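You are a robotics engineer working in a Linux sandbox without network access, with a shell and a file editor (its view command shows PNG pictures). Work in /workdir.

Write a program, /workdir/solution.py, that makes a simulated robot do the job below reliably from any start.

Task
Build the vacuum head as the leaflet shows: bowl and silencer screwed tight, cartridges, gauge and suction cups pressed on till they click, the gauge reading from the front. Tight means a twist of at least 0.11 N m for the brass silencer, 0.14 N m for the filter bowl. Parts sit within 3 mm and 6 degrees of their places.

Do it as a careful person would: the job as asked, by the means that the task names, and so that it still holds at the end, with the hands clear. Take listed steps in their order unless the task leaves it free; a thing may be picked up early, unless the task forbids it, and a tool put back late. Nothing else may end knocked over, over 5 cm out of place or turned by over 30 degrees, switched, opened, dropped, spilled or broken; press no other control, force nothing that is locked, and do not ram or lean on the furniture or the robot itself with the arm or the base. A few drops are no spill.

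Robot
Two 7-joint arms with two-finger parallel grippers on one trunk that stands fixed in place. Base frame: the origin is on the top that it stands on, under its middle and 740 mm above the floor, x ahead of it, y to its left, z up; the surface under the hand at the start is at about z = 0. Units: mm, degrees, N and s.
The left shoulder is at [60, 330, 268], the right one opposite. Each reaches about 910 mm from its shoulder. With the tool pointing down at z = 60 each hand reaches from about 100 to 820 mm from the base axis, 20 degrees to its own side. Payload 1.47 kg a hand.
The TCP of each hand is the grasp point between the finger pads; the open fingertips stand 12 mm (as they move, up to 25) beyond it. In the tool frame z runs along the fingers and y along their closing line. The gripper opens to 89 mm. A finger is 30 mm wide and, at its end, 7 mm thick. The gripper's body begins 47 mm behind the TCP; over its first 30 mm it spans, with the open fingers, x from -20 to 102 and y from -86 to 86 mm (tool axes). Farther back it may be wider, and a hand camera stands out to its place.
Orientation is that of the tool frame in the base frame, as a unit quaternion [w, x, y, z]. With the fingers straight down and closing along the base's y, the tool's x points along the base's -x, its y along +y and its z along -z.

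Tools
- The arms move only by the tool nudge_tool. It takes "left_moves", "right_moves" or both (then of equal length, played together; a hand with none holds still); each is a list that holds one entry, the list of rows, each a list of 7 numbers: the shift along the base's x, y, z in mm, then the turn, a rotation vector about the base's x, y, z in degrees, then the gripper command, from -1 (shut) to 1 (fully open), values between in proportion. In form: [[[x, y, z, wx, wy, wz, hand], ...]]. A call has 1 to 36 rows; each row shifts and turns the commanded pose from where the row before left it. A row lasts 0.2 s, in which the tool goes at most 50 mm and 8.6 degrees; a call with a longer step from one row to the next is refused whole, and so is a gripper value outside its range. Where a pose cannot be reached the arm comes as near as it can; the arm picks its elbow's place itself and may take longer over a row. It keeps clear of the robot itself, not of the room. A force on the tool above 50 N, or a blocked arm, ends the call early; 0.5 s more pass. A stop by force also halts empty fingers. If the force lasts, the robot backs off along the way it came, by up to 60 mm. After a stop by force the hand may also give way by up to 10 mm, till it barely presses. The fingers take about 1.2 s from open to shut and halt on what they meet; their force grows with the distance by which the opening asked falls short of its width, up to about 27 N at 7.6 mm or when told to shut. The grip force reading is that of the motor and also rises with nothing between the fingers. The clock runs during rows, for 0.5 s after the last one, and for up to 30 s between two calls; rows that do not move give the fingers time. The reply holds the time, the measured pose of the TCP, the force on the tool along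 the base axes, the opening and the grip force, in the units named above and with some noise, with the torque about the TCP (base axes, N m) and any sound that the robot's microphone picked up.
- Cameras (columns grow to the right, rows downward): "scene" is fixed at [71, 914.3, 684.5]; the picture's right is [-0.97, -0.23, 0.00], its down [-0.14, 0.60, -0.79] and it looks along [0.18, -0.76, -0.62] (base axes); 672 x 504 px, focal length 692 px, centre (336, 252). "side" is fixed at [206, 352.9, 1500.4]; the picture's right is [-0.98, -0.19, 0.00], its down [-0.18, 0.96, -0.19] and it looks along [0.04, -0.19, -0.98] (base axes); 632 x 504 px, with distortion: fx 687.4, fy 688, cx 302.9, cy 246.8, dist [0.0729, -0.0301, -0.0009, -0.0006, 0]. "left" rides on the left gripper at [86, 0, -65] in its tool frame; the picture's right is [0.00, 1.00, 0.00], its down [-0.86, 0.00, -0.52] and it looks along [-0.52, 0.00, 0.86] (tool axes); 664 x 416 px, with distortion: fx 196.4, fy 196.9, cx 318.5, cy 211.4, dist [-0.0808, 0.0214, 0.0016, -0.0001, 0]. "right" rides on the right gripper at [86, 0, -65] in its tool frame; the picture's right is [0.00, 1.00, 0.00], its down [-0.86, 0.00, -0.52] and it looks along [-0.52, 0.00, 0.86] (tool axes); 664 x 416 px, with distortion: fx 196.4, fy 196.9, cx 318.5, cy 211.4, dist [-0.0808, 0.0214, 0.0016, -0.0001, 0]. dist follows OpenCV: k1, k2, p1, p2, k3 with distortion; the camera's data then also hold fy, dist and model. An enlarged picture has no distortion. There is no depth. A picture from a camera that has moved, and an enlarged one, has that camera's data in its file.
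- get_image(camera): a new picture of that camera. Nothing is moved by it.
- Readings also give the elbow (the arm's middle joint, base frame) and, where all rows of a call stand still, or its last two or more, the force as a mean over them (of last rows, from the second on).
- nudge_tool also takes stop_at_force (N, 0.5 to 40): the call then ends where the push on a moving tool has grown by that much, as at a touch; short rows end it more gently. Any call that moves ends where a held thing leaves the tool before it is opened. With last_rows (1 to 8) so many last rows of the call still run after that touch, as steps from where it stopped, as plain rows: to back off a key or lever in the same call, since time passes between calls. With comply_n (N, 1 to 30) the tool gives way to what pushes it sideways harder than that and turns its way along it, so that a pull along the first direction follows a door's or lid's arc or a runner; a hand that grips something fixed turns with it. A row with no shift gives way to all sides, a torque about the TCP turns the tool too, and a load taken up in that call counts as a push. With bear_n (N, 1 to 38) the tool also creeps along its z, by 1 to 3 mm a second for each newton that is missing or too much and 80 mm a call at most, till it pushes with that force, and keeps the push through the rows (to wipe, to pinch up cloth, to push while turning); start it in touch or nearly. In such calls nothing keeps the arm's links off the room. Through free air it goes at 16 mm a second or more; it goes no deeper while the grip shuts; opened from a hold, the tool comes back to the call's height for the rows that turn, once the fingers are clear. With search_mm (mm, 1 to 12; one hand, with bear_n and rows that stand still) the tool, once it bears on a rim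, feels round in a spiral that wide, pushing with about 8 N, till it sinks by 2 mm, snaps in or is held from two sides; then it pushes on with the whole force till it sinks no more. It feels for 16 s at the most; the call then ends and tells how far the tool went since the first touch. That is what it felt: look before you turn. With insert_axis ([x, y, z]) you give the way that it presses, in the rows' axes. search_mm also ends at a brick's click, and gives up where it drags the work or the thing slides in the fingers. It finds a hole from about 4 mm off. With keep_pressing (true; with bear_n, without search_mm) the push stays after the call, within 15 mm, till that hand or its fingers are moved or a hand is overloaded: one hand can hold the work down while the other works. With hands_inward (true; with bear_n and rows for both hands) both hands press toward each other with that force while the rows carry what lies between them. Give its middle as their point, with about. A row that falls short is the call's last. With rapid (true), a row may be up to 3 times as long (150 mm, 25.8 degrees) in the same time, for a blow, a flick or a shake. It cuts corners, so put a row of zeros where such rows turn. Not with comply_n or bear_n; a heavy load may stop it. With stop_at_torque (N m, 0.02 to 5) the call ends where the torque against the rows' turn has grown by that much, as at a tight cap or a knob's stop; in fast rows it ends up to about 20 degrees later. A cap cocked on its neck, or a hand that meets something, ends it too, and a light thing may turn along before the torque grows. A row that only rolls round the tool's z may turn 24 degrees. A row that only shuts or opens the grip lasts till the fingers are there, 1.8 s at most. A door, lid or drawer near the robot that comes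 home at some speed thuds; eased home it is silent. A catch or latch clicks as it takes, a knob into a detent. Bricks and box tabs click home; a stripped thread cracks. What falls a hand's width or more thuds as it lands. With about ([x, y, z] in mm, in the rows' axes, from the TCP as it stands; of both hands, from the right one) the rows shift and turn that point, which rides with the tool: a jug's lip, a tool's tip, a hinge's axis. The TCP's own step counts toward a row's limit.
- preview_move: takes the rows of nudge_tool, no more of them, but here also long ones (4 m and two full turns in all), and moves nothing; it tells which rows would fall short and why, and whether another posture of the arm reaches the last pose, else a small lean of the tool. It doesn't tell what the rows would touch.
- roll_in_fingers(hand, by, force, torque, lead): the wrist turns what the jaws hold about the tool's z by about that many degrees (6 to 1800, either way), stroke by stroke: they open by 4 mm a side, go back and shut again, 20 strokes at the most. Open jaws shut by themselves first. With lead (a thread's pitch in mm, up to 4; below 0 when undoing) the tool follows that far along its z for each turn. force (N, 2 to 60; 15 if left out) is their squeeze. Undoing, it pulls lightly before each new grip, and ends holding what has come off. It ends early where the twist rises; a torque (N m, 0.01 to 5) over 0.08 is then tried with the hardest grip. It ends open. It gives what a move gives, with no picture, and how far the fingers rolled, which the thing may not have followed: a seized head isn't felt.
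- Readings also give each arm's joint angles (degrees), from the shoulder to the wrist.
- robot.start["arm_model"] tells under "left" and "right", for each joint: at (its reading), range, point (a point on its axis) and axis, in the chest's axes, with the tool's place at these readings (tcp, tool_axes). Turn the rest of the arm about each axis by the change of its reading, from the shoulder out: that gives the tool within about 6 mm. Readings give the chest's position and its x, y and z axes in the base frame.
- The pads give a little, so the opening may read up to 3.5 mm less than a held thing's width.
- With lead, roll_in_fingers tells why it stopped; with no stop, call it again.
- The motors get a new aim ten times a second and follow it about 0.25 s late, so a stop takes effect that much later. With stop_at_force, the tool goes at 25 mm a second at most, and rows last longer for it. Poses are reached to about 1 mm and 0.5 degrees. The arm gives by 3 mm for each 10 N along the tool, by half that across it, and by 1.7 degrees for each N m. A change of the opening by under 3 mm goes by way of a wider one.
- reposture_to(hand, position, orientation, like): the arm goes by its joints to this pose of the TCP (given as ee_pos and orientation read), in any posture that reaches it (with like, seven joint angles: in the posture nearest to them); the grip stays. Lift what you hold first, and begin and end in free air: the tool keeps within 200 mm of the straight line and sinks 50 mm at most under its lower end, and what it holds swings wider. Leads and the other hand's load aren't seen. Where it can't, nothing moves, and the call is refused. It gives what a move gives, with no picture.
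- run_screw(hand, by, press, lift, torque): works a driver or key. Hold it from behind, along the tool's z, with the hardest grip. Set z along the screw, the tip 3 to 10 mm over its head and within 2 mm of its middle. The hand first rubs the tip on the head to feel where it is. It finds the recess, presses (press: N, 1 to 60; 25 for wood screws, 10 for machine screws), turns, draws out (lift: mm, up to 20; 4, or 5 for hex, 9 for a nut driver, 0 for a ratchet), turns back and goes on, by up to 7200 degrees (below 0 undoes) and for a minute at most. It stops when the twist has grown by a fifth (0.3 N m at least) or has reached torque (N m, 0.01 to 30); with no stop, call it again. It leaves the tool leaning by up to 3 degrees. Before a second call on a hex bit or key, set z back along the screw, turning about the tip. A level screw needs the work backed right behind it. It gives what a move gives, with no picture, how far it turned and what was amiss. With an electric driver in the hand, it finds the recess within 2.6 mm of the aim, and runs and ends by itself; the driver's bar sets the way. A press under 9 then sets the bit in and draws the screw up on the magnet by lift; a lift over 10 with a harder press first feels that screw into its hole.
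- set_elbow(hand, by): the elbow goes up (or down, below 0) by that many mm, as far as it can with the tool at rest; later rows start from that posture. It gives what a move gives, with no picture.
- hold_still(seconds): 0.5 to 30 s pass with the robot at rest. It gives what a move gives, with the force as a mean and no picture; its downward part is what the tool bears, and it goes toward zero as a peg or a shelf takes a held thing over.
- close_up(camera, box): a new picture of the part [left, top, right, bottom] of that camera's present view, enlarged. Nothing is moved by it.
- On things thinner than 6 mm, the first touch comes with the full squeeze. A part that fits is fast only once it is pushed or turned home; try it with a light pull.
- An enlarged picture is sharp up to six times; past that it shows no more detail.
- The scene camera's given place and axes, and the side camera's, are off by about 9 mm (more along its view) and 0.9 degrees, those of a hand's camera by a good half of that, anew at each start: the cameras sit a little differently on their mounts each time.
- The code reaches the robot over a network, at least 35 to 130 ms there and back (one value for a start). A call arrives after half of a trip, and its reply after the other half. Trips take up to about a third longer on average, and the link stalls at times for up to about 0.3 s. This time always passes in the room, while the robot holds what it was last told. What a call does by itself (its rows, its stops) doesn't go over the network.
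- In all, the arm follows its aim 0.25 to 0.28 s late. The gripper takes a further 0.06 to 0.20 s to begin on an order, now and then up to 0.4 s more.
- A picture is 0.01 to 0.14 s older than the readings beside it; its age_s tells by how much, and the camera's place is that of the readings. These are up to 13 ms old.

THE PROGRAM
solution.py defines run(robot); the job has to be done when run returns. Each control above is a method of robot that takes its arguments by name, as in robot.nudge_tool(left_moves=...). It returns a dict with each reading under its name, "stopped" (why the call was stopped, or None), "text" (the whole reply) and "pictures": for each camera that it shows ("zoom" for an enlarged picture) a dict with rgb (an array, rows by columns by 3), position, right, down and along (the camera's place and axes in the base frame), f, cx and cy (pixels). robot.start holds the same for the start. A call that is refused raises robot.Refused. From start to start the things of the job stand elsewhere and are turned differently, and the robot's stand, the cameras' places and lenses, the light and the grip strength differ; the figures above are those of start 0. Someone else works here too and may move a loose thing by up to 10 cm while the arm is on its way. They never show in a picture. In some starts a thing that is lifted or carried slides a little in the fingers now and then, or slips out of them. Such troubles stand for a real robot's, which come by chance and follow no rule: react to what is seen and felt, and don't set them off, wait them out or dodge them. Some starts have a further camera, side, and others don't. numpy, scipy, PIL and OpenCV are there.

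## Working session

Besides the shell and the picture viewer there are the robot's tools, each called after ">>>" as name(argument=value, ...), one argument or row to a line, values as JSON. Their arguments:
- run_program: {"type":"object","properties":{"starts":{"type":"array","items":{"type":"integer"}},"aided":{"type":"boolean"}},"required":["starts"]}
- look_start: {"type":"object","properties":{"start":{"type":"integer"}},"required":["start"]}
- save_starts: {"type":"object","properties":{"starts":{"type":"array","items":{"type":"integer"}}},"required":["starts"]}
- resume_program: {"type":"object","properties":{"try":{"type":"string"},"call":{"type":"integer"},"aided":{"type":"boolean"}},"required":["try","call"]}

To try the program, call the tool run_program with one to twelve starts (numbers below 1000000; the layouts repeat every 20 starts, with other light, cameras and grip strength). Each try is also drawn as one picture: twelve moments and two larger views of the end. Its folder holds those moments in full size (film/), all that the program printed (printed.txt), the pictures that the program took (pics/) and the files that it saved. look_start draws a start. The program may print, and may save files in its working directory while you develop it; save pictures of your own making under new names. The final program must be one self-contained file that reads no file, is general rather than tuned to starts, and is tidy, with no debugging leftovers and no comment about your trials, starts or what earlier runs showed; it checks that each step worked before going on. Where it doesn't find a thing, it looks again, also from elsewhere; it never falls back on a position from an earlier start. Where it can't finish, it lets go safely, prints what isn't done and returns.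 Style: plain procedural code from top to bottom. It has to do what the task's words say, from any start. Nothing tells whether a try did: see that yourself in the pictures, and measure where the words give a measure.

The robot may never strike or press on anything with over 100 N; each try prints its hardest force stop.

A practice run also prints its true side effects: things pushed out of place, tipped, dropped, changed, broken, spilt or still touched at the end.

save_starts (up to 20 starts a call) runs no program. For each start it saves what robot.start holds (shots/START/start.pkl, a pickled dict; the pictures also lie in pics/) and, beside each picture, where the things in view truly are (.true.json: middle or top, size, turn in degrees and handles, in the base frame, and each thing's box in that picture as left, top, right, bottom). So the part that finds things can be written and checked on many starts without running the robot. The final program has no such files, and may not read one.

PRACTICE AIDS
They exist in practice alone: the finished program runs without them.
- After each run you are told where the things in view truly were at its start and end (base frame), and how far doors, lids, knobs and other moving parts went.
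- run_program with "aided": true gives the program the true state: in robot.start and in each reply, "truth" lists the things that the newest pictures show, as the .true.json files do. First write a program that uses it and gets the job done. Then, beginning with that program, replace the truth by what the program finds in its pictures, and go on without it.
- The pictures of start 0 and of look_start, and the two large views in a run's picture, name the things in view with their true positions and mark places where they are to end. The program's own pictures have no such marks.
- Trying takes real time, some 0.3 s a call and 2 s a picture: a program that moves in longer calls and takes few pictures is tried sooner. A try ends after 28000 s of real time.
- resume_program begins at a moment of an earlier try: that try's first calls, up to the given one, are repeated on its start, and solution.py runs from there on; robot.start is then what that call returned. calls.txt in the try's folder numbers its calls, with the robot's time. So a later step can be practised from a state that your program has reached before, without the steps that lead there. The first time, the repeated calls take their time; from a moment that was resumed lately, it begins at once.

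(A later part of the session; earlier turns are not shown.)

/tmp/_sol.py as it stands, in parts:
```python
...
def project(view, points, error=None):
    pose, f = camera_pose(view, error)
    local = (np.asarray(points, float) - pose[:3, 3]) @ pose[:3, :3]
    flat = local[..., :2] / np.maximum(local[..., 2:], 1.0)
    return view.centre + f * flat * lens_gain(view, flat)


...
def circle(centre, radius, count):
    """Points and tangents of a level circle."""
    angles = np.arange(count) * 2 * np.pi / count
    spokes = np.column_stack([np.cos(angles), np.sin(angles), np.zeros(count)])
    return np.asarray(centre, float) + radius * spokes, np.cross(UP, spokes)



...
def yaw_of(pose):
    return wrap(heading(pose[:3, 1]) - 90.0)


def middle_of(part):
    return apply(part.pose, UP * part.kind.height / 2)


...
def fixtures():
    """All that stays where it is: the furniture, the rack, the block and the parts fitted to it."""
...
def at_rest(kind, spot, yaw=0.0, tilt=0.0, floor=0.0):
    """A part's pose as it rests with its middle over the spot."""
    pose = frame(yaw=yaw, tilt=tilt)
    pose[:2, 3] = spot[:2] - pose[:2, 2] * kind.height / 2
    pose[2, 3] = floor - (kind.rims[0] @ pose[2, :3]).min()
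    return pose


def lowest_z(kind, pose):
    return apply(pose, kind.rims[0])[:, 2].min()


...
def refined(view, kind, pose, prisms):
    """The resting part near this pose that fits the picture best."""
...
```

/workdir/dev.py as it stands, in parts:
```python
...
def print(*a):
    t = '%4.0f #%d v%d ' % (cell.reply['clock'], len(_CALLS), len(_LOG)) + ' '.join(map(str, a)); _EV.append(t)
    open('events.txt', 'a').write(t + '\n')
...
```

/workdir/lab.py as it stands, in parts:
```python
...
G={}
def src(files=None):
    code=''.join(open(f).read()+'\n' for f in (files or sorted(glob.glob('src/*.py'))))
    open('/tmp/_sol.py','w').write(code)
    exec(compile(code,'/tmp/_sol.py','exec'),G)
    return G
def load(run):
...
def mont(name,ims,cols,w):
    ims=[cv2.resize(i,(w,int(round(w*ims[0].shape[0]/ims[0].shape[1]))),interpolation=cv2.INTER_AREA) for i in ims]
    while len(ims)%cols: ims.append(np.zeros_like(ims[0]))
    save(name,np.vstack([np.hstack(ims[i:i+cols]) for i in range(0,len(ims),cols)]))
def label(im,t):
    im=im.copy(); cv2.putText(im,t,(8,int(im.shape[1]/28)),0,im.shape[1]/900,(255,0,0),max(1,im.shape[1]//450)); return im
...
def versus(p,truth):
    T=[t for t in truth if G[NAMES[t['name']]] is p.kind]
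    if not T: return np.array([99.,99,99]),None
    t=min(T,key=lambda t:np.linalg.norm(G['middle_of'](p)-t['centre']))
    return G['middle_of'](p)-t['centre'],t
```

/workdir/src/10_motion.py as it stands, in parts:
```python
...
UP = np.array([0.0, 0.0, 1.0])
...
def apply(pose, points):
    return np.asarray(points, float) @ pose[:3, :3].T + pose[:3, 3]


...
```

View /workdir/runs/009_start9/film.png

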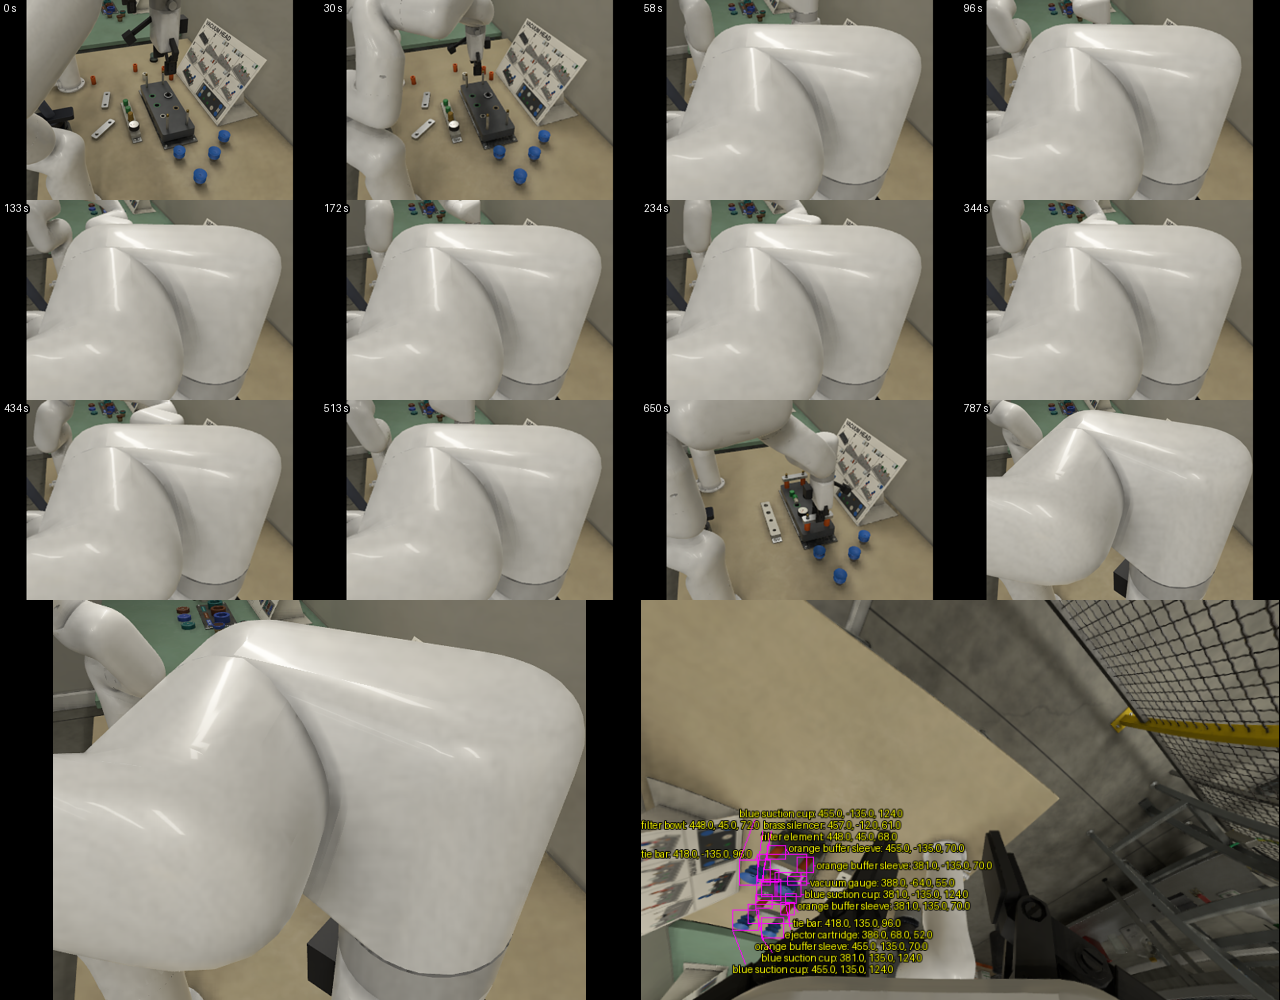

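```bash
cd /workdir; cat > /tmp/a.py <<'E'
from lab import *
src(); globals().update(G)
V,d=load('009_start9')
v=[v for v in V if v.tag.startswith('seen_in_hand')][2]
print(v.truth[:3] if isinstance(v.truth,list) else v.truth)
for s in range(20):
    st=pickle.load(open(f'shots/{s}/start.pkl','rb'))
    print(s,np.round(st['pictures']['scene']['position']), np.round(st['pictures']['side']['position']) if 'side' in st['pictures'] else '')
E
python3 - < /tmp/a.py
```

```text
[{'name': 'filter element', 'centre': [448.0, 45.0, 68.0], 'size': [24.0, 24.0, 36.0], 'yaw': -163.0, 'tilt': 0, 'foot_top_z': [50.0, 86.0]}, {'name': 'orange buffer sleeve', 'centre': [164.0, 310.0, 20.0], 'size': [22.0, 22.0, 40.0], 'yaw': 44.0, 'tilt': 0, 'foot_top_z': [0.0, 40.0]}, {'name': 'orange buffer sleeve', 'centre': [513.0, 292.0, 20.0], 'size': [22.0, 22.0, 40.0], 'yaw': -30.0, 'tilt': 0, 'foot_top_z': [0.0, 40.0]}]
0 [ 71. 914. 684.] [ 206.  353. 1500.]
1 [-142. -356.  874.] [-265.  195. 1368.]
2 [-234. -300.  721.] [ 548.  488. 1057.]
3 [ 47. 810. 639.] [   6. -260. 1047.]
4 [-47. 743. 663.] [  19. -102. 1057.]
5 [238. 714. 686.] [ -749. -1119.  1075.]
6 [ 491. -654.  865.] [  84.  -42. 1110.]
7 [ 579. -598.  736.] [ 61. 852. 525.]
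8 [-149. -518.  851.] [ 518.  218. 1069.]
9 [ 161. -719.  683.] [  12. -170. 1046.]
10 [454. 764. 790.] [ -58. 1241.  495.]
11 [245. 811. 672.] [  79.  -34. 1098.]
12 [ 520.  836. 1118.] [  22. -863.  426.]
13 [ 484. 1041.  976.] [ -27. -904.  442.]
14 [-174. -307.  881.] [-175.  163. 1396.]
15 [485. 788. 666.] [ -37. -104. 1062.]
16 [ 658. 1002. 1423.] [  13.   12. 1080.]
17 [-215. -311.  922.] [ 603.  -82. 1101.]
18 [   4. 1159.  838.] [ 623.  310. 1077.]
19 [ 59. 655. 697.] [ 652.  106. 1034.]
```

```bash
cd /workdir; cat >> lab.py <<'E'
def kind_of(name): return [k for k in G['KINDS'] if k.name==name][0]
def P(d): return SimpleNamespace(**{**d,'kind':kind_of(d['kind'])})
def state(v):
    c=G['cell']; c.block=v.block; c.fitted=[P(p) for p in v.fitted]; c.parts=[P(p) for p in v.parts]
def dots(im,v,kind,pose,col,k=2,prisms=None):
    _,px,_,_=G['seen_outline'](v,kind,pose,G['fixtures']() if prisms is None else prisms)
    for q in px*k+(k-1)/2: cv2.circle(im,tuple(q.round().astype(int)),2,col,-1)
def crop(im,c,w,h):
    x=int(np.clip(c[0]-w/2,0,im.shape[1]-w)); y=int(np.clip(c[1]-h/2,0,im.shape[0]-h)); return im[y:y+h,x:x+w]
E
cat > /tmp/a.py <<'E'
from lab import *
src(); globals().update(G)
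ims=[]
for run,idx in (('009_start9',[15,16,20,21,28,29,38,39]),('009_start8',[73,74,20,45])):
    V,d=load(run)
    for i in idx:
        v=V[i-1]; state(v); h=P(v.holding)
        im=cv2.resize(v.rgb,None,fx=2,fy=2,interpolation=cv2.INTER_CUBIC)
        pose=v.tool@h.held
        dots(im,v,h.kind,pose,(255,255,0))
        e,t=versus(SimpleNamespace(kind=h.kind,pose=pose),v.truth)
        print(run,i,v.rgb.shape,h.kind.name,'nominal-truth in tool',v.tool[:3,:3].T@e,t and t['tilt'])
        ims.append(label(crop(im,project(v,apply(pose,UP*h.kind.height/2))*2,800,800),f'{i}'))
mont('/tmp/m.png',ims,4,450)
E
rm -f /tmp/m.png; python3 - < /tmp/a.py
```

```text
009_start9 15 (415, 664, 3) filter element nominal-truth in tool [-1.09  0.25  0.  ] 0
009_start9 16 (415, 664, 3) filter element nominal-truth in tool [-0.77 -0.5  -0.2 ] 0
009_start9 20 (415, 664, 3) silencer nominal-truth in tool [1.08 0.58 0.  ] 0
009_start9 21 (415, 664, 3) silencer nominal-truth in tool [1.22 0.15 0.2 ] 0
009_start9 28 (415, 664, 3) filter bowl nominal-truth in tool [0.23 0.04 0.5 ] 0
009_start9 29 (415, 664, 3) filter bowl nominal-truth in tool [ 0.31  0.4  -0.5 ] 0
009_start9 38 (415, 664, 3) cartridge nominal-truth in tool [-0.53  0.19  0.9 ] 1
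009_start9 39 (415, 664, 3) cartridge nominal-truth in tool [-0.23  0.08  0.8 ] 1
009_start8 73 (415, 664, 3) tie bar nominal-truth in tool [ 3.7  0.  -1. ] 0
009_start8 74 (415, 664, 3) tie bar nominal-truth in tool [ 4.22  0.14 -1.36] 0
009_start8 20 (415, 664, 3) silencer nominal-truth in tool [ 0.81 -0.47 -0.  ] 0
009_start8 45 (415, 664, 3) sleeve nominal-truth in tool [ 0.38 -0.3  -0.  ] 0
```

View /tmp/m.png

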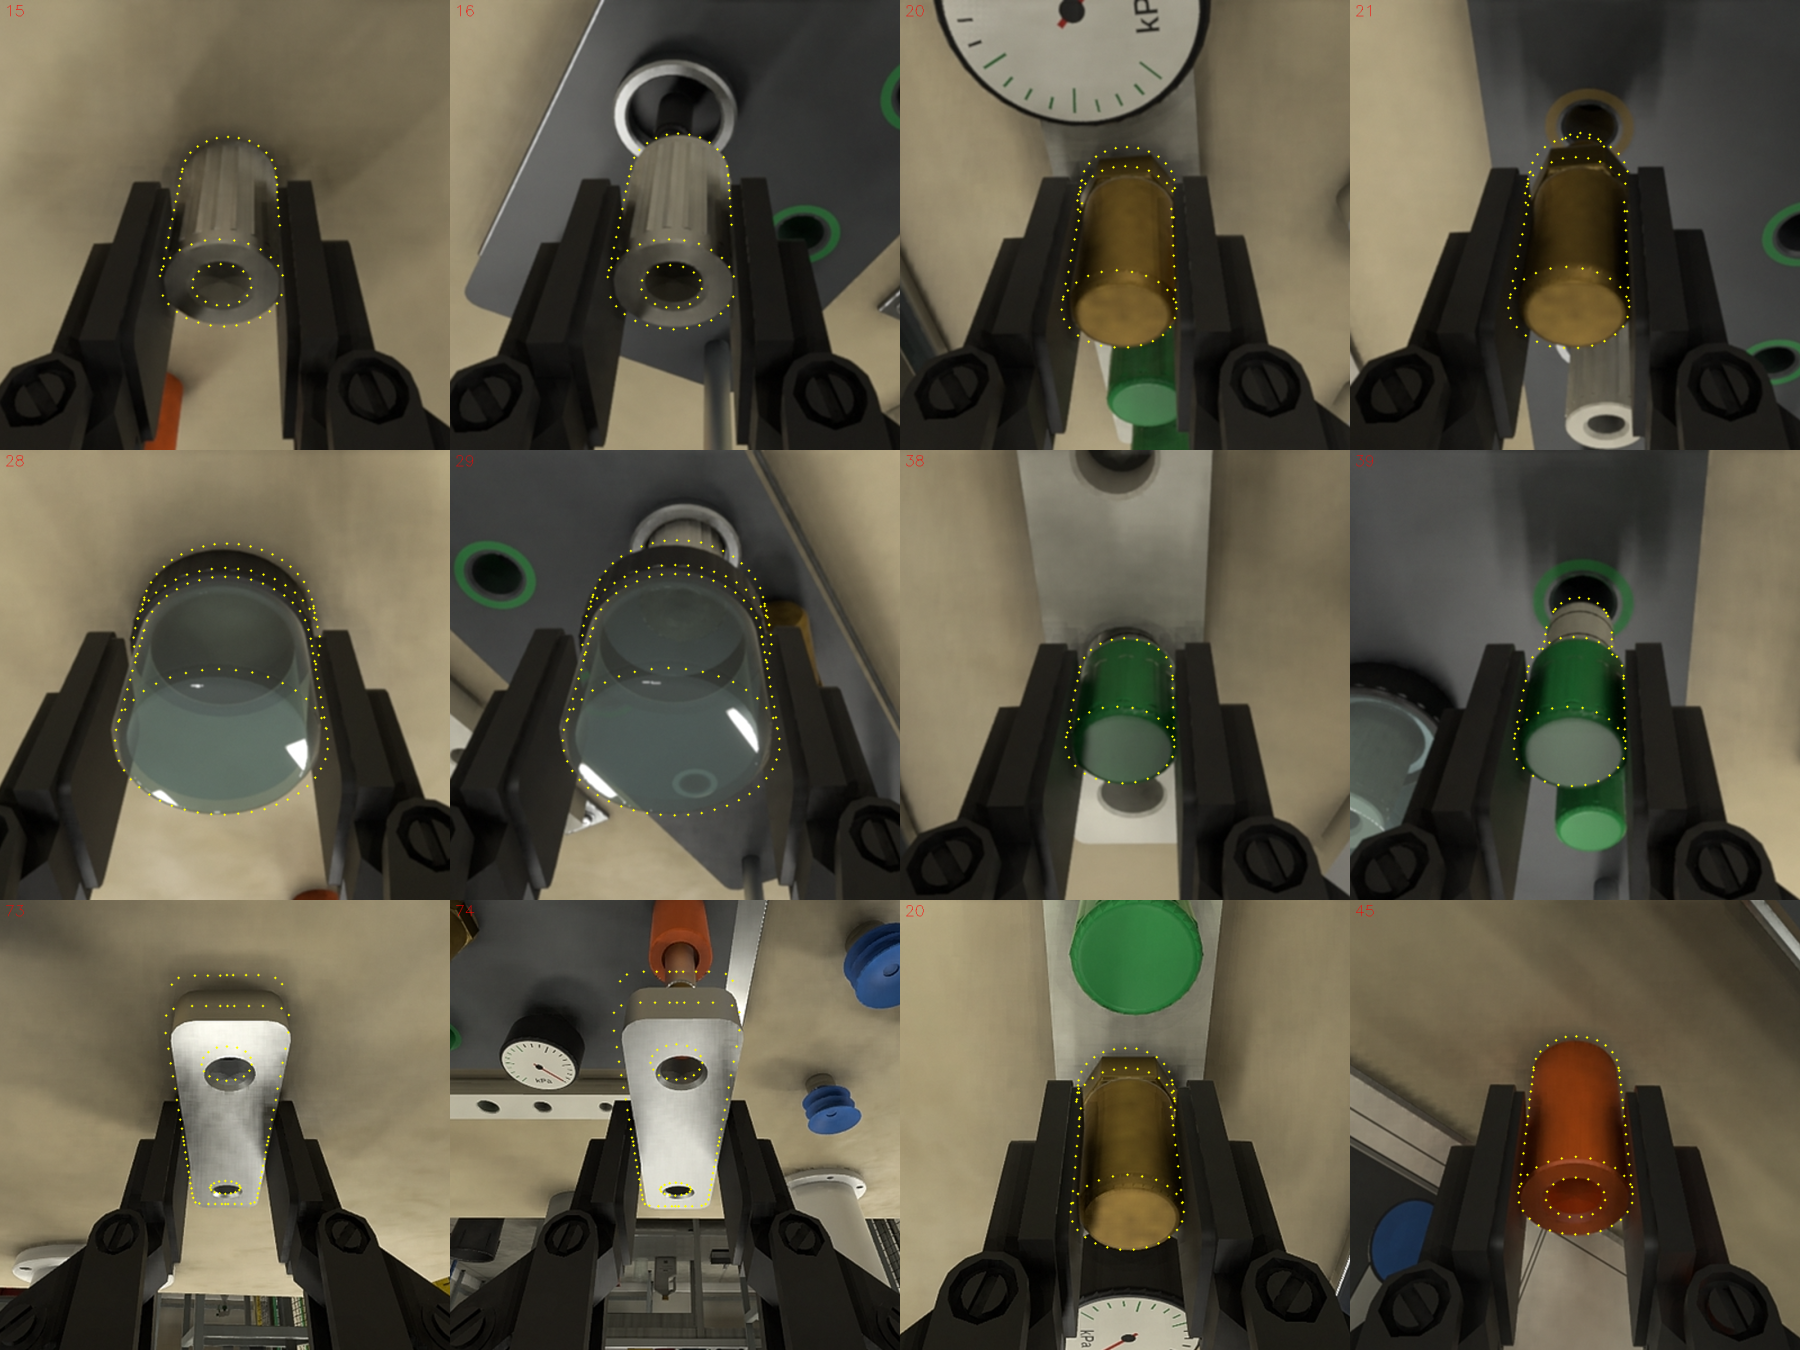

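```bash
cd /workdir; cat > /tmp/a.py <<'E'
from lab import *
src(); globals().update(G)
for run in ('009_start0','009_start4','009_start8','009_start9'):
    V,d=load(run); out=[]
    for v in V:
        if not v.tag.startswith('seen_in_hand'): continue
        state(v); h=P(v.holding)
        if v.tag.endswith('pick'): held=h.held; out.append('\n'+h.kind.name[-8:])
        pose=v.tool@held
        e,t=versus(SimpleNamespace(kind=h.kind,pose=pose),v.truth)
        out.append(str((v.tool[:3,:3].T@e).round(1))+str(t and t['tilt']))
    print(run,' '.join(out))
V,d=load('009_start8')
for c in d['calls'][372:378]:
    r=c['reply']; print(c['name'],c['where'],r['text'][:700] if c['name']!='close_up' else '')
print(np.round(d['calls'][373]['kw']['right_moves'][0],1))
E
python3 - < /tmp/a.py
```

```text
Traceback (most recent call last):
  File "<stdin>", line 9, in <module>
NameError: name 'held' is not defined. Did you mean: 'help'?
```

```bash
cd /workdir; cat > /tmp/a.py <<'E'
from lab import *
src(); globals().update(G)
V,d=load('009_start8')
print([v.tag for v in V[12:18]])
for run in ('009_start0','009_start4','009_start8','009_start9'):
    V,d=load(run); out=[]
    for k,v in enumerate(V):
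        if not v.holding: continue
        state(v); h=P(v.holding)
        if not V[k-1].holding: held=h.held; out.append('|'+h.kind.name[-7:])
        pose=v.tool@held
        e,t=versus(SimpleNamespace(kind=h.kind,pose=pose),v.truth)
        out.append(','.join('%.1f'%x for x in (v.tool[:3,:3].T@e)[[0,2]])+('t%d'%t['tilt'] if t and t['tilt'] else ''))
    print(run,' '.join(out))
V,d=load('009_start8')
for c in d['calls'][372:378]:
    r=c['reply']; print(c['name'],c['where'],r['text'][:900] if c['name']!='close_up' else '')
print(np.round(d['calls'][373]['kw']['right_moves'][0],1))
E
python3 - < /tmp/a.py
```

```text
['pick<carry_out', 'pick<carry_out', 'seen_in_hand<seen_in_hand', 'seen_in_hand<seen_in_hand', 'seen_over_seat<fit_held', 'pick<carry_out']
009_start0 |element 0.2,0.1 1.2,0.3 |ilencer 1.6,-0.0 1.9,-0.3 |er bowl 2.3,0.5 2.4,0.2t1 |rtridge 0.9,0.9 1.4,-0.1 |rtridge 1.1,0.6 1.0,0.4t1 |gauge 0.5,-0.0 0.6,0.0 |sleeve -0.2,0.0 0.1,-0.2 |sleeve 0.5,-0.0 1.1,0.2 |sleeve -0.1,0.0 0.0,-0.5 |sleeve 0.9,-0.5 0.8,0.5 |tie bar 1.4,0.0 1.8,0.6t1 |tie bar 1.7,-0.0 2.2,-0.2 |ion cup 1.2,-0.3t1 0.7,0.0t1 |ion cup 1.1,-0.2 0.5,0.6t1 |ion cup 1.2,-0.2 1.0,-0.4t1 |ion cup 0.6,-0.3t1 0.3,0.1t1
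009_start4 |element 1.7,0.0 1.0,0.2 |ilencer 2.6,-0.0 2.4,0.2 |er bowl 1.1,0.5 0.6,-0.2 |rtridge 1.0,0.9t1 1.1,0.3t1 |rtridge 1.0,0.9 0.9,0.7 |gauge 0.7,0.0 0.7,-0.2 |sleeve 0.8,0.0 1.6,0.3 |sleeve 0.6,-0.0 0.9,0.3 |sleeve 1.1,0.0 0.8,-0.1 |sleeve -0.1,-0.0 0.3,-0.3 |tie bar 1.3,0.0 1.7,-0.4 |tie bar -1.1,0.0 -1.5,-0.7 |ion cup 1.0,-0.2 0.2,-0.3 |ion cup 0.4,-0.2 0.9,0.2 |ion cup 1.5,-0.2t1 1.2,-0.1t1 |ion cup 1.3,-0.2 0.4,-0.3t1
009_start8 |element -0.3,-0.1 -0.0,0.7 |ilencer 0.8,-0.0 1.3,-0.3 |er bowl 1.9,0.5 2.0,0.1 |rtridge 0.2,0.9 0.6,0.7 |rtridge 0.4,0.9 0.6,0.7 |gauge -0.1,0.0t1 -0.1,0.1t1 |sleeve 0.4,-0.0 0.7,0.4 |sleeve 1.2,0.0 0.7,0.6 |sleeve 1.0,0.0 0.2,-0.3 |sleeve 0.2,-0.1 -0.1,0.1 |tie bar 0.7,0.0 1.6,0.2 |tie bar 3.7,-1.0 4.2,-1.4 |ion cup 0.5,-0.2 1.2,0.2 |ion cup -0.2,-0.2t1
009_start9 |element -1.1,0.0 -0.8,-0.2 |ilencer 1.1,0.0 1.2,0.2 |er bowl 0.2,0.5 0.3,-0.5 |rtridge -0.5,0.9 -0.3,0.7 |rtridge -0.5,0.9t1 -0.2,0.8t1 |gauge -0.4,-0.0t1 -0.8,0.2t1 |sleeve -1.0,-0.0 -1.5,-0.0 |sleeve -1.1,0.0 -0.5,-0.0 |sleeve -1.0,-0.0 -0.3,-0.7 |sleeve 0.8,-0.5 0.9,-1.1t1 |tie bar 1.6,-0.0 1.5,-0.6 |tie bar 1.4,0.0 1.4,-0.8 |ion cup 0.3,-0.3 0.5,-0.1 |ion cup 0.0,-0.2 -0.1,-0.1 |ion cup 0.1,-0.3 0.3,-0.2 |ion cup 0.5,0.8t1 0.8,-0.4t1
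close_up look<look<seen_in_hand<seen_in_hand 
nudge_tool follow<travel<fit_held<carry_out clock: 758.6
left_ee_pos: [251.2, 599.4, 329.7]
left_orientation: [-0.001, 0.887, 0.463, 0.0]
left_contact_force: [-0.4, 0.2, 0.7]
left_wrist_torque: [-0.01, 0.03, -0.03]
left_finger_gap: 53.0
left_gripper_force: 0.0
left_joint angles: [-74.7, -30.2, 15.3, 127.2, 7.5, 82.2, -7.4]
left_elbow: [45.9, 223.8, 544.8]
right_ee_pos: [387.7, 119.0, 214.5]
right_orientation: [0.002, 0.924, 0.382, 0.003]
right_contact_force: [-0.1, -0.4, 0.3]
right_wrist_torque: [-0.01, 0.01, 0.08]
right_finger_gap: 39.9
right_gripper_force: 26.7
right_joint angles: [175.3, -54.3, -91.8, 93.6, -54.7, 86.5, 42.2]
right_elbow: [300.3, -293.7, 438.0]
right hand out of reach, approached as far as the arm can: row 23 (row 23: joint 1 at its end (1 is at the shoulder); short by 7.0 mm and 0.0 degrees)
right joints allow a turn about the tool's z of: [130.0, -220.0]
chest position: [0.2, -0.1, 268.1]
chest axes: [[1.0, 0
nudge_tool follow<set_gap<let_go<recover clock: 759.9
left_ee_pos: [251.5, 599.1, 329.7]
left_orientation: [-0.001, 0.887, 0.463, 0.0]
left_contact_force: [0.3, 0.2, 0.3]
left_mean force: [-0.32, -0.12, -0.08]
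left_wrist_torque: [0.0, 0.0, 0.01]
left_finger_gap: 53.0
left_gripper_force: 0.0
left_joint angles: [-74.7, -30.2, 15.3, 127.2, 7.6, 82.2, -7.4]
left_elbow: [45.9, 223.8, 544.8]
right_ee_pos: [388.1, 118.7, 214.5]
right_orientation: [0.002, 0.924, 0.382, 0.002]
right_contact_force: [-0.9, 0.6, -0.2]
right_mean force: [-0.12, 0.03, -0.18]
right_wrist_torque: [-0.01, -0.02, 0.01]
right_finger_gap: 53.5
right_gripper_force: 0.1
right_joint angles: [175.2, -54.3, -91.8, 93.6, -54.7, 86.5, 42.2]
right_elbow: [304.0, -298.4, 440.8]
right joints allow a turn about the tool's z of: [130.0, -220.0]
chest position: [0.2, -0.1, 268.1]
chest axes: [[1.0, 0.0, 0.0], [0.0, 1.0, 0.0], [0.0, 0.0, 1.0]]
nudge_tool follow<glide<rise<let_go clock: 760.9
left_ee_pos: [251.4, 599.2, 329.6]
left_orientation: [-0.001, 0.887, 0.463, 0.0]
left_contact_force: [-0.2, 0.4, -0.5]
left_wrist_torque: [-0.03, -0.03, -0.06]
left_finger_gap: 53.0
left_gripper_force: 0.0
left_joint angles: [-74.7, -30.2, 15.3, 127.2, 7.6, 82.2, -7.4]
left_elbow: [45.9, 223.8, 544.8]
right_ee_pos: [389.6, 118.2, 225.2]
right_orientation: [0.002, 0.924, 0.382, 0.003]
right_contact_force: [0.4, 0.4, -0.6]
right_wrist_torque: [-0.01, -0.01, -0.05]
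right_finger_gap: 53.5
right_gripper_force: 0.1
right_joint angles: [175.4, -51.2, -93.4, 92.6, -51.6, 85.8, 40.5]
right_elbow: [293.2, -296.0, 450.0]
right hand out of reach, approached as far as the arm can: row 2 (row 2: joint 1 at its end (1 is at the shoulder); short by 11.0 mm and 0.0 degrees)
right joints allow a turn about the tool's z of: [130.0, -220.0]
chest position: [0.2, -0.1, 268.1]
chest axes: [[1.0, 
nudge_tool follow<travel<overview<search clock: 762.5
left_ee_pos: [251.4, 599.2, 329.6]
left_orientation: [-0.001, 0.887, 0.463, 0.0]
left_contact_force: [-0.3, 0.1, 0.1]
left_wrist_torque: [-0.01, 0.02, 0.0]
left_finger_gap: 53.0
left_gripper_force: 0.1
left_joint angles: [-74.7, -30.2, 15.3, 127.2, 7.6, 82.2, -7.4]
left_elbow: [45.9, 223.8, 544.8]
right_ee_pos: [391.4, 117.2, 248.8]
right_orientation: [-0.002, 0.984, 0.178, 0.001]
right_contact_force: [0.6, -0.4, 0.2]
right_wrist_torque: [0.0, -0.03, -0.03]
right_finger_gap: 88.3
right_gripper_force: 0.2
right_joint angles: [175.5, -53.1, -89.3, 89.7, -53.2, 90.4, 65.2]
right_elbow: [296.1, -291.9, 445.6]
right hand out of reach, approached as far as the arm can: row 5 (row 5: joint 1 at its end (1 is at the shoulder); short by 6.0 mm and 7.0 degrees)
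right joints allow a turn about the tool's z of: [110.0, -240.0]
chest position: [0.2, -0.1, 268.1]
chest axes: [[1.0, 0.0, 0
nudge_tool follow<glide<rise<recover clock: 763.3
left_ee_pos: [251.4, 599.2, 329.7]
left_orientation: [-0.001, 0.887, 0.463, 0.0]
left_contact_force: [0.2, -0.1, 0.2]
left_wrist_torque: [-0.01, 0.0, -0.02]
left_finger_gap: 53.0
left_gripper_force: 0.0
left_joint angles: [-74.7, -30.2, 15.3, 127.2, 7.6, 82.2, -7.4]
left_elbow: [45.9, 223.8, 544.8]
right_ee_pos: [391.4, 117.6, 250.1]
right_orientation: [-0.002, 0.984, 0.179, 0.002]
right_contact_force: [0.4, 0.0, -0.2]
right_wrist_torque: [-0.01, -0.01, -0.02]
right_finger_gap: 88.3
right_gripper_force: 0.0
right_joint angles: [175.5, -51.8, -90.3, 89.7, -52.0, 89.6, 64.5]
right_elbow: [292.7, -298.0, 452.9]
right joints allow a turn about the tool's z of: [110.0, -240.0]
chest position: [0.2, -0.1, 268.1]
chest axes: [[1.0, 0.0, 0.0], [0.0, 1.0, 0.0], [0.0, 0.0, 1.0]]
[[  0.    0.   19.1   0.    0.    0.   -1. ]
 [  0.    0.   19.1   0.    0.    0.   -1. ]
 [  0.    0.   19.1   0.    0.    0.   -1. ]
 [  0.    0.   19.1   0.    0.    0.   -1. ]
 [  0.    0.   19.1   0.    0.    0.   -1. ]
 [  0.    0.   19.1   0.    0.    0.   -1. ]
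 [  0.    0.   19.1   0.    0.    0.   -1. ]
 [  0.    0.   19.1   0.    0.    0.   -1. ]
 [  0.    0.   19.1   0.    0.    0.   -1. ]
 [ -4.1  10.2   0.    0.   -0.    0.1  -1. ]
 [-10.4  25.5   0.    0.   -0.    0.3  -1. ]
 [-10.4  25.5   0.    0.   -0.    0.3  -1. ]
 [-10.4  25.5   0.    0.   -0.    0.3  -1. ]
 [-10.4  25.5   0.    0.   -0.    0.3  -1. ]
 [-10.4  25.5   0.    0.   -0.    0.3  -1. ]
 [-10.4  25.5   0.    0.   -0.    0.3  -1. ]
 [-10.4  25.5   0.    0.   -0.    0.3  -1. ]
 [-10.4  25.5   0.    0.   -0.    0.3  -1. ]
 [-10.4  25.5   0.    0.   -0.    0.3  -1. ]
 [-10.4  25.5   0.    0.   -0.    0.3  -1. ]
 [-10.4  25.5   0.    0.   -0.    0.3  -1. ]
 [-10.4  25.5   0.    0.   -0.    0.3  -1. ]
 [-10.4  25.5   0.    0.   -0.    0.3  -1. ]
 [ -4.1  10.2   0.    0.   -0.    0.1  -1. ]
 [  0.    0.  -14.9  -0.1  -0.1  -0.   -1. ]
 [  0.    0.  -14.9   0.    0.    0.   -1. ]
 [  0.    0.  -14.9   0.    0.    0.   -1. ]]
```

```bash
cd /workdir; cat > /tmp/a.py <<'E'
from lab import *
src(); globals().update(G)
for run,hand in (('009_start8','right'),('009_start0','left')):
    V,d=load(run); last=None
    for i,c in enumerate(d['calls']):
        r=c['reply']
        if c['name']=='nudge_tool' and hand+'_moves' in c['kw'] and ('travel' in c['where'] or 'park' in c['where']):
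            j=np.array(r[hand+'_joint angles'])
            if last is None or abs(j[2]-last)>6: print(i,c['where'][7:30],np.round(r[hand+'_ee_pos']),j.round(),np.round(r[hand+'_elbow']))
            last=j[2]
print(d['start']['arm_model']['left']['range'])
print([c['reply']['text'][-400:] for c in d['calls'] if c['name']=='preview_move' and 'fall short' in c['reply']['text']][:3])
E
python3 - < /tmp/a.py
```

```text
1 travel<calibrate<look_r [417.  -3. 216.] [ 49.   4.  -7. 115.   1.  62. 117.] [ 112. -278.  557.]
4 travel<calibrate<look_r [ 418. -110.  165.] [ 50.  -5. -18. 134.  -2.  51.  42.] [  87. -324.  563.]
6 travel<calibrate<look_r [417.   0. 250.] [ 54.   2. -12. 111.   0.  67. -40.] [ 105. -283.  559.]
8 travel<calibrate<look_r [417. 110. 165.] [  55.   22.   -4.   99.    2.   59. -121.] [ 154. -205.  522.]
10 travel<overview<look_ro [392. -17. 328.] [ 58.  -5. -14. 106.  -1.  79. 110.] [  86. -312.  565.]
13 travel<overview<look_ro [ 388. -300.  340.] [ 49. -36. -31. 125. -18.  87. 114.] [  -8. -449.  531.]
15 park<work_with<look_rou [ 250. -598.  330.] [ 39. -71. -46. 122. -47. 112.  53.] [-118. -528.  400.]
32 travel<pick<carry_out [232. 350. 117.] [ 87.  42. -15.  80.  10.  44.   6.] [ 84. -94. 451.]
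43 travel<fit_held<carry_o [446.  44. 127.] [ 46.  12.  -3. 125.  10.  29. -25.] [ 143. -252.  545.]
64 travel<fit_held<carry_o [452. -36. 108.] [ 46.  13.  -9. 122.   2.  46. -54.] [ 146. -254.  542.]
81 park<work_with<first_fe [ 249. -601.  330.] [ 35. -67. -47. 122. -45. 109.  49.] [-128. -511.  415.]
290 travel<pick<carry_out [ 289. -396.   99.] [ 63. -69. -71. 154. -57.  92.  28.] [ -16. -593.  390.]
298 travel<fit_held<carry_o [ 420. -135.  157.] [126. -34. -92. 122. -26.  72.  49.] [ 197. -434.  510.]
338 park<work_with<first_fe [ 250. -600.  330.] [ 37. -69. -47. 122. -46. 110.  51.] [-124. -518.  408.]
365 travel<pick<carry_out [ 524. -213.  113.] [121. -61. -91. 119. -64.  76.  16.] [ 238. -524.  409.]
394 park [ 250. -600.  330.] [ 74. -98. -30. 117. -62. 146.  75.] [   1. -621.  274.]
0 park<work_with<look_rou [249. 600. 331.] [-22. -33. -25. 127. -13.  84.  13.] [-61. 305. 540.]
16 travel<calibrate<look_r [368.  50. 150.] [-20.  -8.  61. 135.  10.  50. 112.] [ 57. 280. 559.]
18 travel<calibrate<look_r [368. 160. 165.] [ -3. -21.  31. 146.  13.  53.  29.] [  0. 302. 560.]
27 travel<overview<look_ro [338. 348. 340.] [-10. -39.   4. 132.   3.  87.  83.] [-82. 299. 527.]
29 park<work_with<first_fe [251. 601. 331.] [-10. -36. -33. 126. -18.  86.  19.] [-77. 338. 529.]
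83 travel<pick<carry_out [469. 285. 117.] [ 21.  -1. -15. 138.  -0.  44.   3.] [106. 325. 560.]
92 travel<fit_held<carry_o [400.  96. 140.] [ 33.  -4.   1. 136.   1.  48.  34.] [ 89. 311. 564.]
110 travel<pick<carry_out [222.  81. 125.] [ 29. -29.  30. 159.  18.  48. -32.] [-42. 358. 547.]
117 travel<fit_held<carry_o [338. 116. 108.] [ 16. -12.  23. 151.   7.  41. -28.] [ 40. 315. 564.]
132 travel<pick<carry_out [221. 125. 130.] [ 28. -26.  29. 155.   5.  61. -34.] [-31. 348. 552.]
157 travel<pick<carry_out [223. -24. 127.] [ 31.  -8.  34. 142.   6.  45. -34.] [ 46. 302. 565.]
167 travel<fit_held<carry_o [338. -15. 110.] [ 25.   6.  27. 132.  -4.  43. -43.] [120. 278. 557.]
177 travel<pick<carry_out [402. 304. 118.] [ -5. -14.   9. 152.   4.  43.   4.] [ 41. 322. 564.]
184 travel<fit_held<carry_o [330. -86. 175.] [ 17.  10.  42. 116.  -8.  56.  63.] [137. 271. 549.]
196 travel<pick<carry_out [515. 382. 117.] [-11.   7.   5. 129.  -1.  45.  -6.] [144. 343. 553.]
204 travel<fit_held<carry_o [405. -86. 176.] [ 19.  19.  35. 105. -13.  60.  59.] [179. 256. 529.]
218 travel<pick<carry_out [346. 478. 117.] [-16. -19. -12. 156.  -6.  43.  -5.] [ 12. 329. 562.]
225 travel<fit_held<carry_o [334. 184. 176.] [  2. -31.  24. 152.  15.  58.  31.] [-49. 312. 543.]
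237 park<work_with<first_fe [249. 602. 331.] [-28. -31. -20. 127. -10.  83.  11.] [-45. 294. 545.]
254 travel<pick<carry_out [124. 232. 121.] [ 34. -41.  26. 167.  12.  82. -15.] [-81. 401. 518.]
262 travel<fit_held<carry_o [409. 180. 180.] [ 18.   7.  14. 116. -15.  84. -22.] [141. 291. 553.]
273 park<work_with<first_fe [249. 600. 329.] [-27. -32. -21. 127. -11.  83.  12.] [-49. 294. 544.]
297 travel<pick<carry_out [ 174. -147.   95.] [ 42.  18.  36. 122. -15.  45. -30.] [136. 221. 535.]
307 travel<fit_held<carry_o [369. -88. 156.] [ 35.  14.  19. 112.  -6.  54.  57.] [148. 248. 542.]
329 travel<fit_held<carry_o [406. 186. 172.] [ 22. -14.   0. 141.   0.  53.  22.] [ 39. 339. 566.]
342 travel<pick<carry_out [ 388. -217.  114.] [ 47.  40.  17.  80. -12.  61.  66.] [202. 154. 460.]
350 travel<fit_held<carry_o [333. 184. 170.] [ 26. -28.   3. 153.   1.  55.  27.] [-23. 369. 552.]
362 park<work_with<first_fe [248. 602. 329.] [ -8. -37. -34. 126. -20.  86.  20.] [-85. 341. 526.]
[[-175.0, 175.0], [-116.0, 118.0], [-175.0, 175.0], [-3.0, 181.0], [-175.0, 175.0], [-95.0, 178.0], [-175.0, 175.0]]
['right hand would fall short: row 16, 17, 18, 19 (row 16: the arm would meet the other arm; short by 8.0 mm and 1.0 degrees; no clear posture reaches the last pose from here; it does with the tool turned by [3.0, 14.0, 4.0] degrees about the base axes)', 'right hand would fall short: row 16, 17, 18, 19 (row 16: the arm would meet the other arm; short by 27.0 mm and 1.0 degrees; no clear posture reaches the last pose from here; it does with the tool turned by [13.0, -7.0, -4.0] degrees about the base axes)', 'right hand would fall short: row 16, 17, 18, 19, 20, 21, 22, 23, 24 (row 16: the arm would meet the other arm; short by 7.0 mm and 1.0 degrees; no clear posture reaches the last pose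 from here; it does with the tool turned by [4.0, 14.0, 4.0] degrees about the base axes)']
```

```bash
cd /workdir; cat >> lab.py <<'E'
def trace(d,a,b,only=None):
    for i,c in enumerate(d['calls'][a:b],a):
        r=c.get('reply')
        if r is None: print(i,c['name'],'REFUSED',c['where']); continue
        if c['name'] in('close_up','preview_move'): continue
        if only and not any(o in c['where'] for o in only): continue
        h=c['kw'].get('hand') or ('left' if 'left_moves' in c['kw'] else 'right')
        extra=[l for l in r['text'].split('\n') if not l.startswith(('left_','right_','clock','chest')) and 'joints allow' not in l and 'picture' not in l.lower()[:8]]
        opts={k:v for k,v in c['kw'].items() if not k.endswith('moves') and k not in('hand','insert_axis')}
        print(i,'%.0f'%r['clock'],c['where'].replace('follow<','')[:22],*['%s=%s'%(k[:6],np.round(v,2)) for k,v in opts.items()],np.array(r[h+'_ee_pos']),'F',np.array(r[h+'_contact_force']).round(),'gap',r[h+'_finger_gap'],' | '.join(extra)[:200])
E
cat > /tmp/a.py <<'E'
from lab import *
src(); globals().update(G)
V,d=load('009_start9')
trace(d,43,52); trace(d,104,123); trace(d,133,145);trace(d,180,192); trace(d,230,242); trace(d,342,354); trace(d,366,376)
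E
python3 - < /tmp/a.py
```

```text
43 112 glide<insert<fit_held [443.7  46.1 126.9] F [ 0. -0.  1.] gap 22.9 
44 112 settle<insert<fit_held [447.1  44.7 125.9] F [ 0.  1. -1.] gap 22.9 
45 113 settle<insert<fit_held [447.2  45.3 126. ] F [-0.  0.  1.] gap 22.9 
46 116 glide<insert<fit_held stop_a=5.0 [447.6  44.8 112.8] F [ 1. -1. -0.] gap 22.9 stopped in row 12 (left hand): the force on the tool changed by as much as was asked; the commanded pose now lies on the row's line, as far along as the tool got
47 126 bear<insert<fit_held bear_n=10.0 search=5.0 [446.7  45.7  94.7] F [ 1. -0.  1.] gap 22.9 the left tool went since the first touch: [-1.1, 0.6, 0.1] | stopped in row 4 (left hand): it sank and bears again, or is held from two sides; the commanded pose is now the measured one
48 127 set_gap<let_go<fit_hel [446.7  45.8  94.6] F [ 0.  1. -1.] gap 36.2 
49 128 glide<rise<let_go [445.3  46.2 159.3] F [ 0.  1. -1.] gap 36.2 
105 199 glide<insert<fit_held [447.6  47.5 139.8] F [-0. -0. -1.] gap 40.7 
106 200 settle<insert<fit_held [447.2  46.3 140.9] F [1. 0. 0.] gap 40.7 
107 200 settle<insert<fit_held [446.9  46.6 141.9] F [ 0.  1. -1.] gap 40.7 
108 201 settle<insert<fit_held [448.4  47.2 142.7] F [ 0.  0. -0.] gap 40.7 
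109 202 settle<insert<fit_held [448.1  45.7 140.9] F [ 2. -1. -0.] gap 40.7 
110 208 glide<insert<fit_held stop_a=5.0 [448.1  45.4 102.1] F [ 0. -1.  0.] gap 40.6 stopped in row 27 (left hand): the force on the tool changed by as much as was asked; the commanded pose now lies on the row's line, as far along as the tool got
111 209 set_gap<screw_home<fit [447.3  46.6 102.1] F [-0. -0.  0.] gap 49.5 
112 210 glide<screw_home<fit_h [447.3  45.8 102.4] F [-0.  0.  1.] gap 49.5 
113 211 settle<screw_home<fit_ [447.7  45.8 101. ] F [ 0. -0.  0.] gap 49.5 
114 212 settle<screw_home<fit_ [446.3  45.  102.5] F [-0.  0. -0.] gap 49.5 
115 212 settle<screw_home<fit_ [447.7  45.9 102.1] F [-0. -1.  0.] gap 49.5 
116 213 settle<screw_home<fit_ [447.1  44.7 102.2] F [-0. -0.  0.] gap 49.5 
117 234 screw_home<fit_held<ca by=360.0 force=27.0 torque=0.19 lead=2.0 [447.9  44.8 100.6] F [0. 0. 0.] gap 60.9 fingers rolled: 360.0 | strokes: 3
118 264 screw_home<fit_held<ca by=360.0 force=27.0 torque=0.19 lead=2.0 [448.1  44.9  98.8] F [-0.  0. -1.] gap 60.9 fingers rolled: 360.0 | strokes: 4
119 303 screw_home<fit_held<ca by=360.0 force=27.0 torque=0.19 lead=2.0 [447.8  44.7  96.8] F [-1. -0.  0.] gap 60.9 fingers rolled: 318.0 | strokes: 5 | stopped: the twist at the wrist rose to the torque asked for
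120 305 glide<rise<fit_held [448.   44.7 160.4] F [-0. -1.  0.] gap 60.9 
134 321 glide<insert<fit_held [385.7  68.9 108.6] F [0. 0. 0.] gap 20.4 
135 321 settle<insert<fit_held [383.7  68.5 109.5] F [ 0. -1. -1.] gap 20.4 
136 322 settle<insert<fit_held [384.5  68.3 111.2] F [0. 0. 0.] gap 20.4 
137 323 settle<insert<fit_held [384.4  68.4 110.9] F [-0.  0.  0.] gap 20.4 
138 324 settle<insert<fit_held [385.4  67.8 109.9] F [-0. -0. -0.] gap 20.4 
139 327 glide<insert<fit_held stop_a=5.0 [385.6  68.8  93.1] F [ 0. -0. -3.] gap 20.4 stopped in row 13 (left hand): the force on the tool changed by as much as was asked; the commanded pose now lies on the row's line, as far along as the tool got
140 344 bear<insert<fit_held bear_n=10.0 search=5.0 [384.   68.6  82. ] F [0. 1. 1.] gap 20.4 the left tool went since the first touch: [-1.7, 0.1, -5.8] | heard: snap | stopped in row 4 (left hand): it sank and bears again, or is held from two sides; the commanded pose is now the measured one
141 345 set_gap<let_go<fit_hel [384.   68.5  81.9] F [-0.  1. -1.] gap 33.6 
142 346 glide<rise<let_go [383.4  69.  147.4] F [-1. -1. -0.] gap 33.6 
181 396 glide<insert<fit_held [387.1 -66.  111.3] F [-0.  0. -1.] gap 40.1 
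182 397 settle<insert<fit_held [387.1 -65.2 112.3] F [-0. -0. -0.] gap 40.1 
183 398 settle<insert<fit_held [387.  -65.3 112.1] F [ 0.  0. -0.] gap 40.1 
184 398 settle<insert<fit_held [387.6 -64.  113.2] F [ 0.  0. -1.] gap 40.1 
185 399 settle<insert<fit_held [387.  -65.2 112.8] F [ 0.  0. -2.] gap 40.1 
186 402 glide<insert<fit_held stop_a=5.0 [389.9 -64.6 102.7] F [-0.  0.  1.] gap 40.1 stopped in row 10 (left hand): the force on the tool changed by as much as was asked; the commanded pose now lies on the row's line, as far along as the tool got
187 408 bear<insert<fit_held bear_n=10.0 search=5.0 [388.1 -63.   85.1] F [ 0. -0.  0.] gap 40.1 the left tool went since the first touch: [-1.8, 2.6, -17.8] | heard: snap | stopped in row 4 (left hand): it sank and bears again, or is held from two sides; the commanded pose is now the measured on
188 409 set_gap<let_go<fit_hel [388.1 -63.   85. ] F [-1.  0.  1.] gap 52.7 
189 411 glide<rise<let_go [388.2 -62.3 150.4] F [0. 0. 1.] gap 53.0 
231 471 glide<insert<fit_held [ 455.4 -134.8  173.9] F [ 0. -0.  0.] gap 21.1 
232 472 settle<insert<fit_held [ 455.4 -134.8  173.9] F [-0. -0. -0.] gap 21.1 
233 473 settle<insert<fit_held [ 455.5 -134.9  176.4] F [ 0.  0. -0.] gap 21.1 
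234 474 settle<insert<fit_held [ 454.4 -134.4  175. ] F [ 0.  0. -1.] gap 21.1 
235 474 settle<insert<fit_held [ 454.5 -134.4  174. ] F [-0. -0. -0.] gap 21.1 
236 477 glide<insert<fit_held stop_a=5.0 [ 454.3 -135.4  155.4] F [ 0.  0. -1.] gap 21.1 stopped in row 9 (left hand): the force on the tool changed by as much as was asked; the commanded pose now lies on the row's line, as far along as the tool got
237 487 bear<insert<fit_held bear_n=10.0 search=5.0 [ 453.8 -134.8   97.2] F [0. 0. 2.] gap 21.1 the left tool went since the first touch: [-1.2, 0.4, 0.0] | stopped in row 4 (left hand): it sank and bears again, or is held from two sides; the commanded pose is now the measured one
238 488 set_gap<let_go<fit_hel [ 453.8 -134.8   97.1] F [-0. -0. -1.] gap 34.4 
239 490 glide<rise<let_go [ 452.7 -135.4  162.6] F [ 0.  0. -0.] gap 34.4 
343 623 glide<insert<fit_held [ 416.6 -135.3  152.3] F [1. 0. 0.] gap 28.5 
344 624 settle<insert<fit_held [ 418.2 -135.2  153.2] F [-1. -1. -2.] gap 28.5 
345 625 settle<insert<fit_held [ 418.9 -134.   154.6] F [-0.  1. -2.] gap 28.5 
346 626 settle<insert<fit_held [ 419.6 -135.3  154.3] F [-1. -1. -2.] gap 28.5 
347 626 settle<insert<fit_held [ 417.6 -134.6  153.8] F [-1.  0. -1.] gap 28.5 
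348 630 glide<insert<fit_held stop_a=5.0 [ 418.3 -134.9  135.4] F [ 3. -2.  1.] gap 28.5 stopped in row 16 (right hand): the force on the tool changed by as much as was asked; the commanded pose now lies on the row's line, as far along as the tool got
349 650 bear<insert<fit_held bear_n=10.0 search=5.0 [ 420.3 -134.9  115.8] F [-8. -0.  9.] gap 28.5 the right tool went since the first touch: [1.6, -0.1, -0.5]
350 651 set_gap<let_go<fit_hel [ 420.  -135.2  115.8] F [-1. -0. -0.] gap 40.5 
351 653 glide<rise<let_go [ 422.2 -137.1  178.2] F [ 0.  1. -0.] gap 40.5 
367 674 glide<insert<fit_held [454.7 138.  171.3] F [ 1. -0. -0.] gap 40.4 
368 675 settle<insert<fit_held [455.  135.5 171.3] F [0. 0. 0.] gap 40.4 
369 676 settle<insert<fit_held [456.  134.5 172. ] F [0. 1. 1.] gap 40.4 
370 680 glide<insert<fit_held stop_a=5.0 [456.1 133.9 152.2] F [ 0. -0.  1.] gap 40.4 stopped in row 15 (right hand): the force on the tool changed by as much as was asked; the commanded pose now lies on the row's line, as far along as the tool got
371 681 bear<press_home<fit_he bear_n=14.0 [456.1 133.8 145.8] F [-3. -3. 14.] gap 40.4 heard: snap
372 683 set_gap<let_go<fit_hel [456.1 133.8 145.6] F [ 0.  0. -0.] gap 53.6 
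373 685 glide<rise<let_go [455.2 132.  200.2] F [ 0.  0. -0.] gap 53.6 
```

```bash
cd /workdir; cat > /tmp/a.py <<'E'
from lab import *
src(); globals().update(G)
import collections
R=collections.defaultdict(list)
for run in ('009_start0','009_start4','009_start8','009_start9'):
    V,d=load(run)
    for k,v in enumerate(V):
        if not v.holding or V[k-1].holding: continue
        h=P(v.holding); row=[]
        for u in V[k-2:k+1]:
            state(u)
            pose=v.tool@h.held
            e,t=versus(SimpleNamespace(kind=h.kind,pose=pose),u.truth)
            fl=round(lowest_z(h.kind,pose))
            p0=at_rest(h.kind,np.array(t['centre']),yaw_of(pose),0,fl)
            p=refined(u,h.kind,p0,fixtures())
            e=middle_of(p)-t['centre']; e[2]=0
            row+=list((u.tool[:3,:3].T@e)[:2])+[p.score]
        R[h.kind.name].append(row); R[run[4:]+v.hand].append(row)
for k,r in sorted(R.items()): print('%-16s'%k,len(r),np.mean(r,0),np.std(r,0)[[0,1,3,4,6,7]])
E
python3 - < /tmp/a.py
```

```text
cartridge        8 [0.39 0.02 0.7  0.18 0.15 0.59 0.15 0.27 0.4 ] [0.58 0.45 0.58 0.34 0.62 0.58]
filter bowl      4 [0.96 0.33 0.55 0.99 0.4  0.4  0.86 0.23 0.38] [0.38 0.9  0.26 0.88 0.39 0.74]
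filter element   4 [0.22 0.17 0.64 0.54 0.16 0.37 0.23 0.12 0.2 ] [1.04 0.36 0.82 0.26 0.62 0.35]
gauge            4 [ 0.14 -0.01  0.71 -0.21  0.06  0.59 -0.2   0.08  0.54] [0.51 0.4  0.51 0.5  0.49 0.54]
silencer         4 [0.94 0.33 0.49 0.15 0.47 0.38 0.67 0.54 0.32] [0.41 0.31 0.68 0.31 0.43 0.33]
sleeve           16 [ 0.15  0.5   0.8  -0.05  0.53  0.63 -0.03  0.5   0.5 ] [0.73 0.51 0.92 0.65 0.75 0.63]
start0left       11 [0.79 0.51 0.72 0.75 0.66 0.61 0.62 0.6  0.49] [0.44 0.67 0.52 0.64 0.56 0.64]
start0right      5 [ 0.84  0.1   0.68  0.79  0.22  0.56  0.67 -0.    0.48] [0.49 0.24 0.46 0.14 0.47 0.32]
start4left       10 [0.6  0.53 0.71 0.47 0.69 0.55 0.56 0.81 0.43] [0.52 0.51 0.64 0.5  0.46 0.36]
start4right      6 [ 0.77 -0.1   0.73  0.9  -0.03  0.69  1.03 -0.15  0.6 ] [0.35 0.27 0.47 0.21 0.4  0.24]
start8left       10 [ 0.4  -0.1   0.75  0.1  -0.19  0.61  0.05 -0.18  0.5 ] [0.43 0.27 0.84 0.32 0.69 0.37]
start8right      4 [-0.08  0.66  0.66 -0.19  0.69  0.57  0.15  0.72  0.47] [0.55 0.57 0.4  0.29 0.29 0.36]
start9left       9 [-0.46  0.29  0.69 -0.28  0.28  0.53 -0.39  0.34  0.42] [0.79 0.57 0.85 0.54 0.72 0.6 ]
start9right      7 [ 0.07 -0.05  0.73  0.26 -0.04  0.73  0.36 -0.07  0.64] [0.38 0.15 0.82 0.14 0.59 0.33]
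suction cup      14 [0.64 0.17 0.7  0.99 0.27 0.69 0.91 0.25 0.56] [0.47 0.48 0.5  0.44 0.48 0.6 ]
tie bar          8 [ 0.02  0.11  0.82  0.18  0.06  0.74  0.27 -0.01  0.73] [0.46 0.58 0.38 0.45 0.41 0.41]
```

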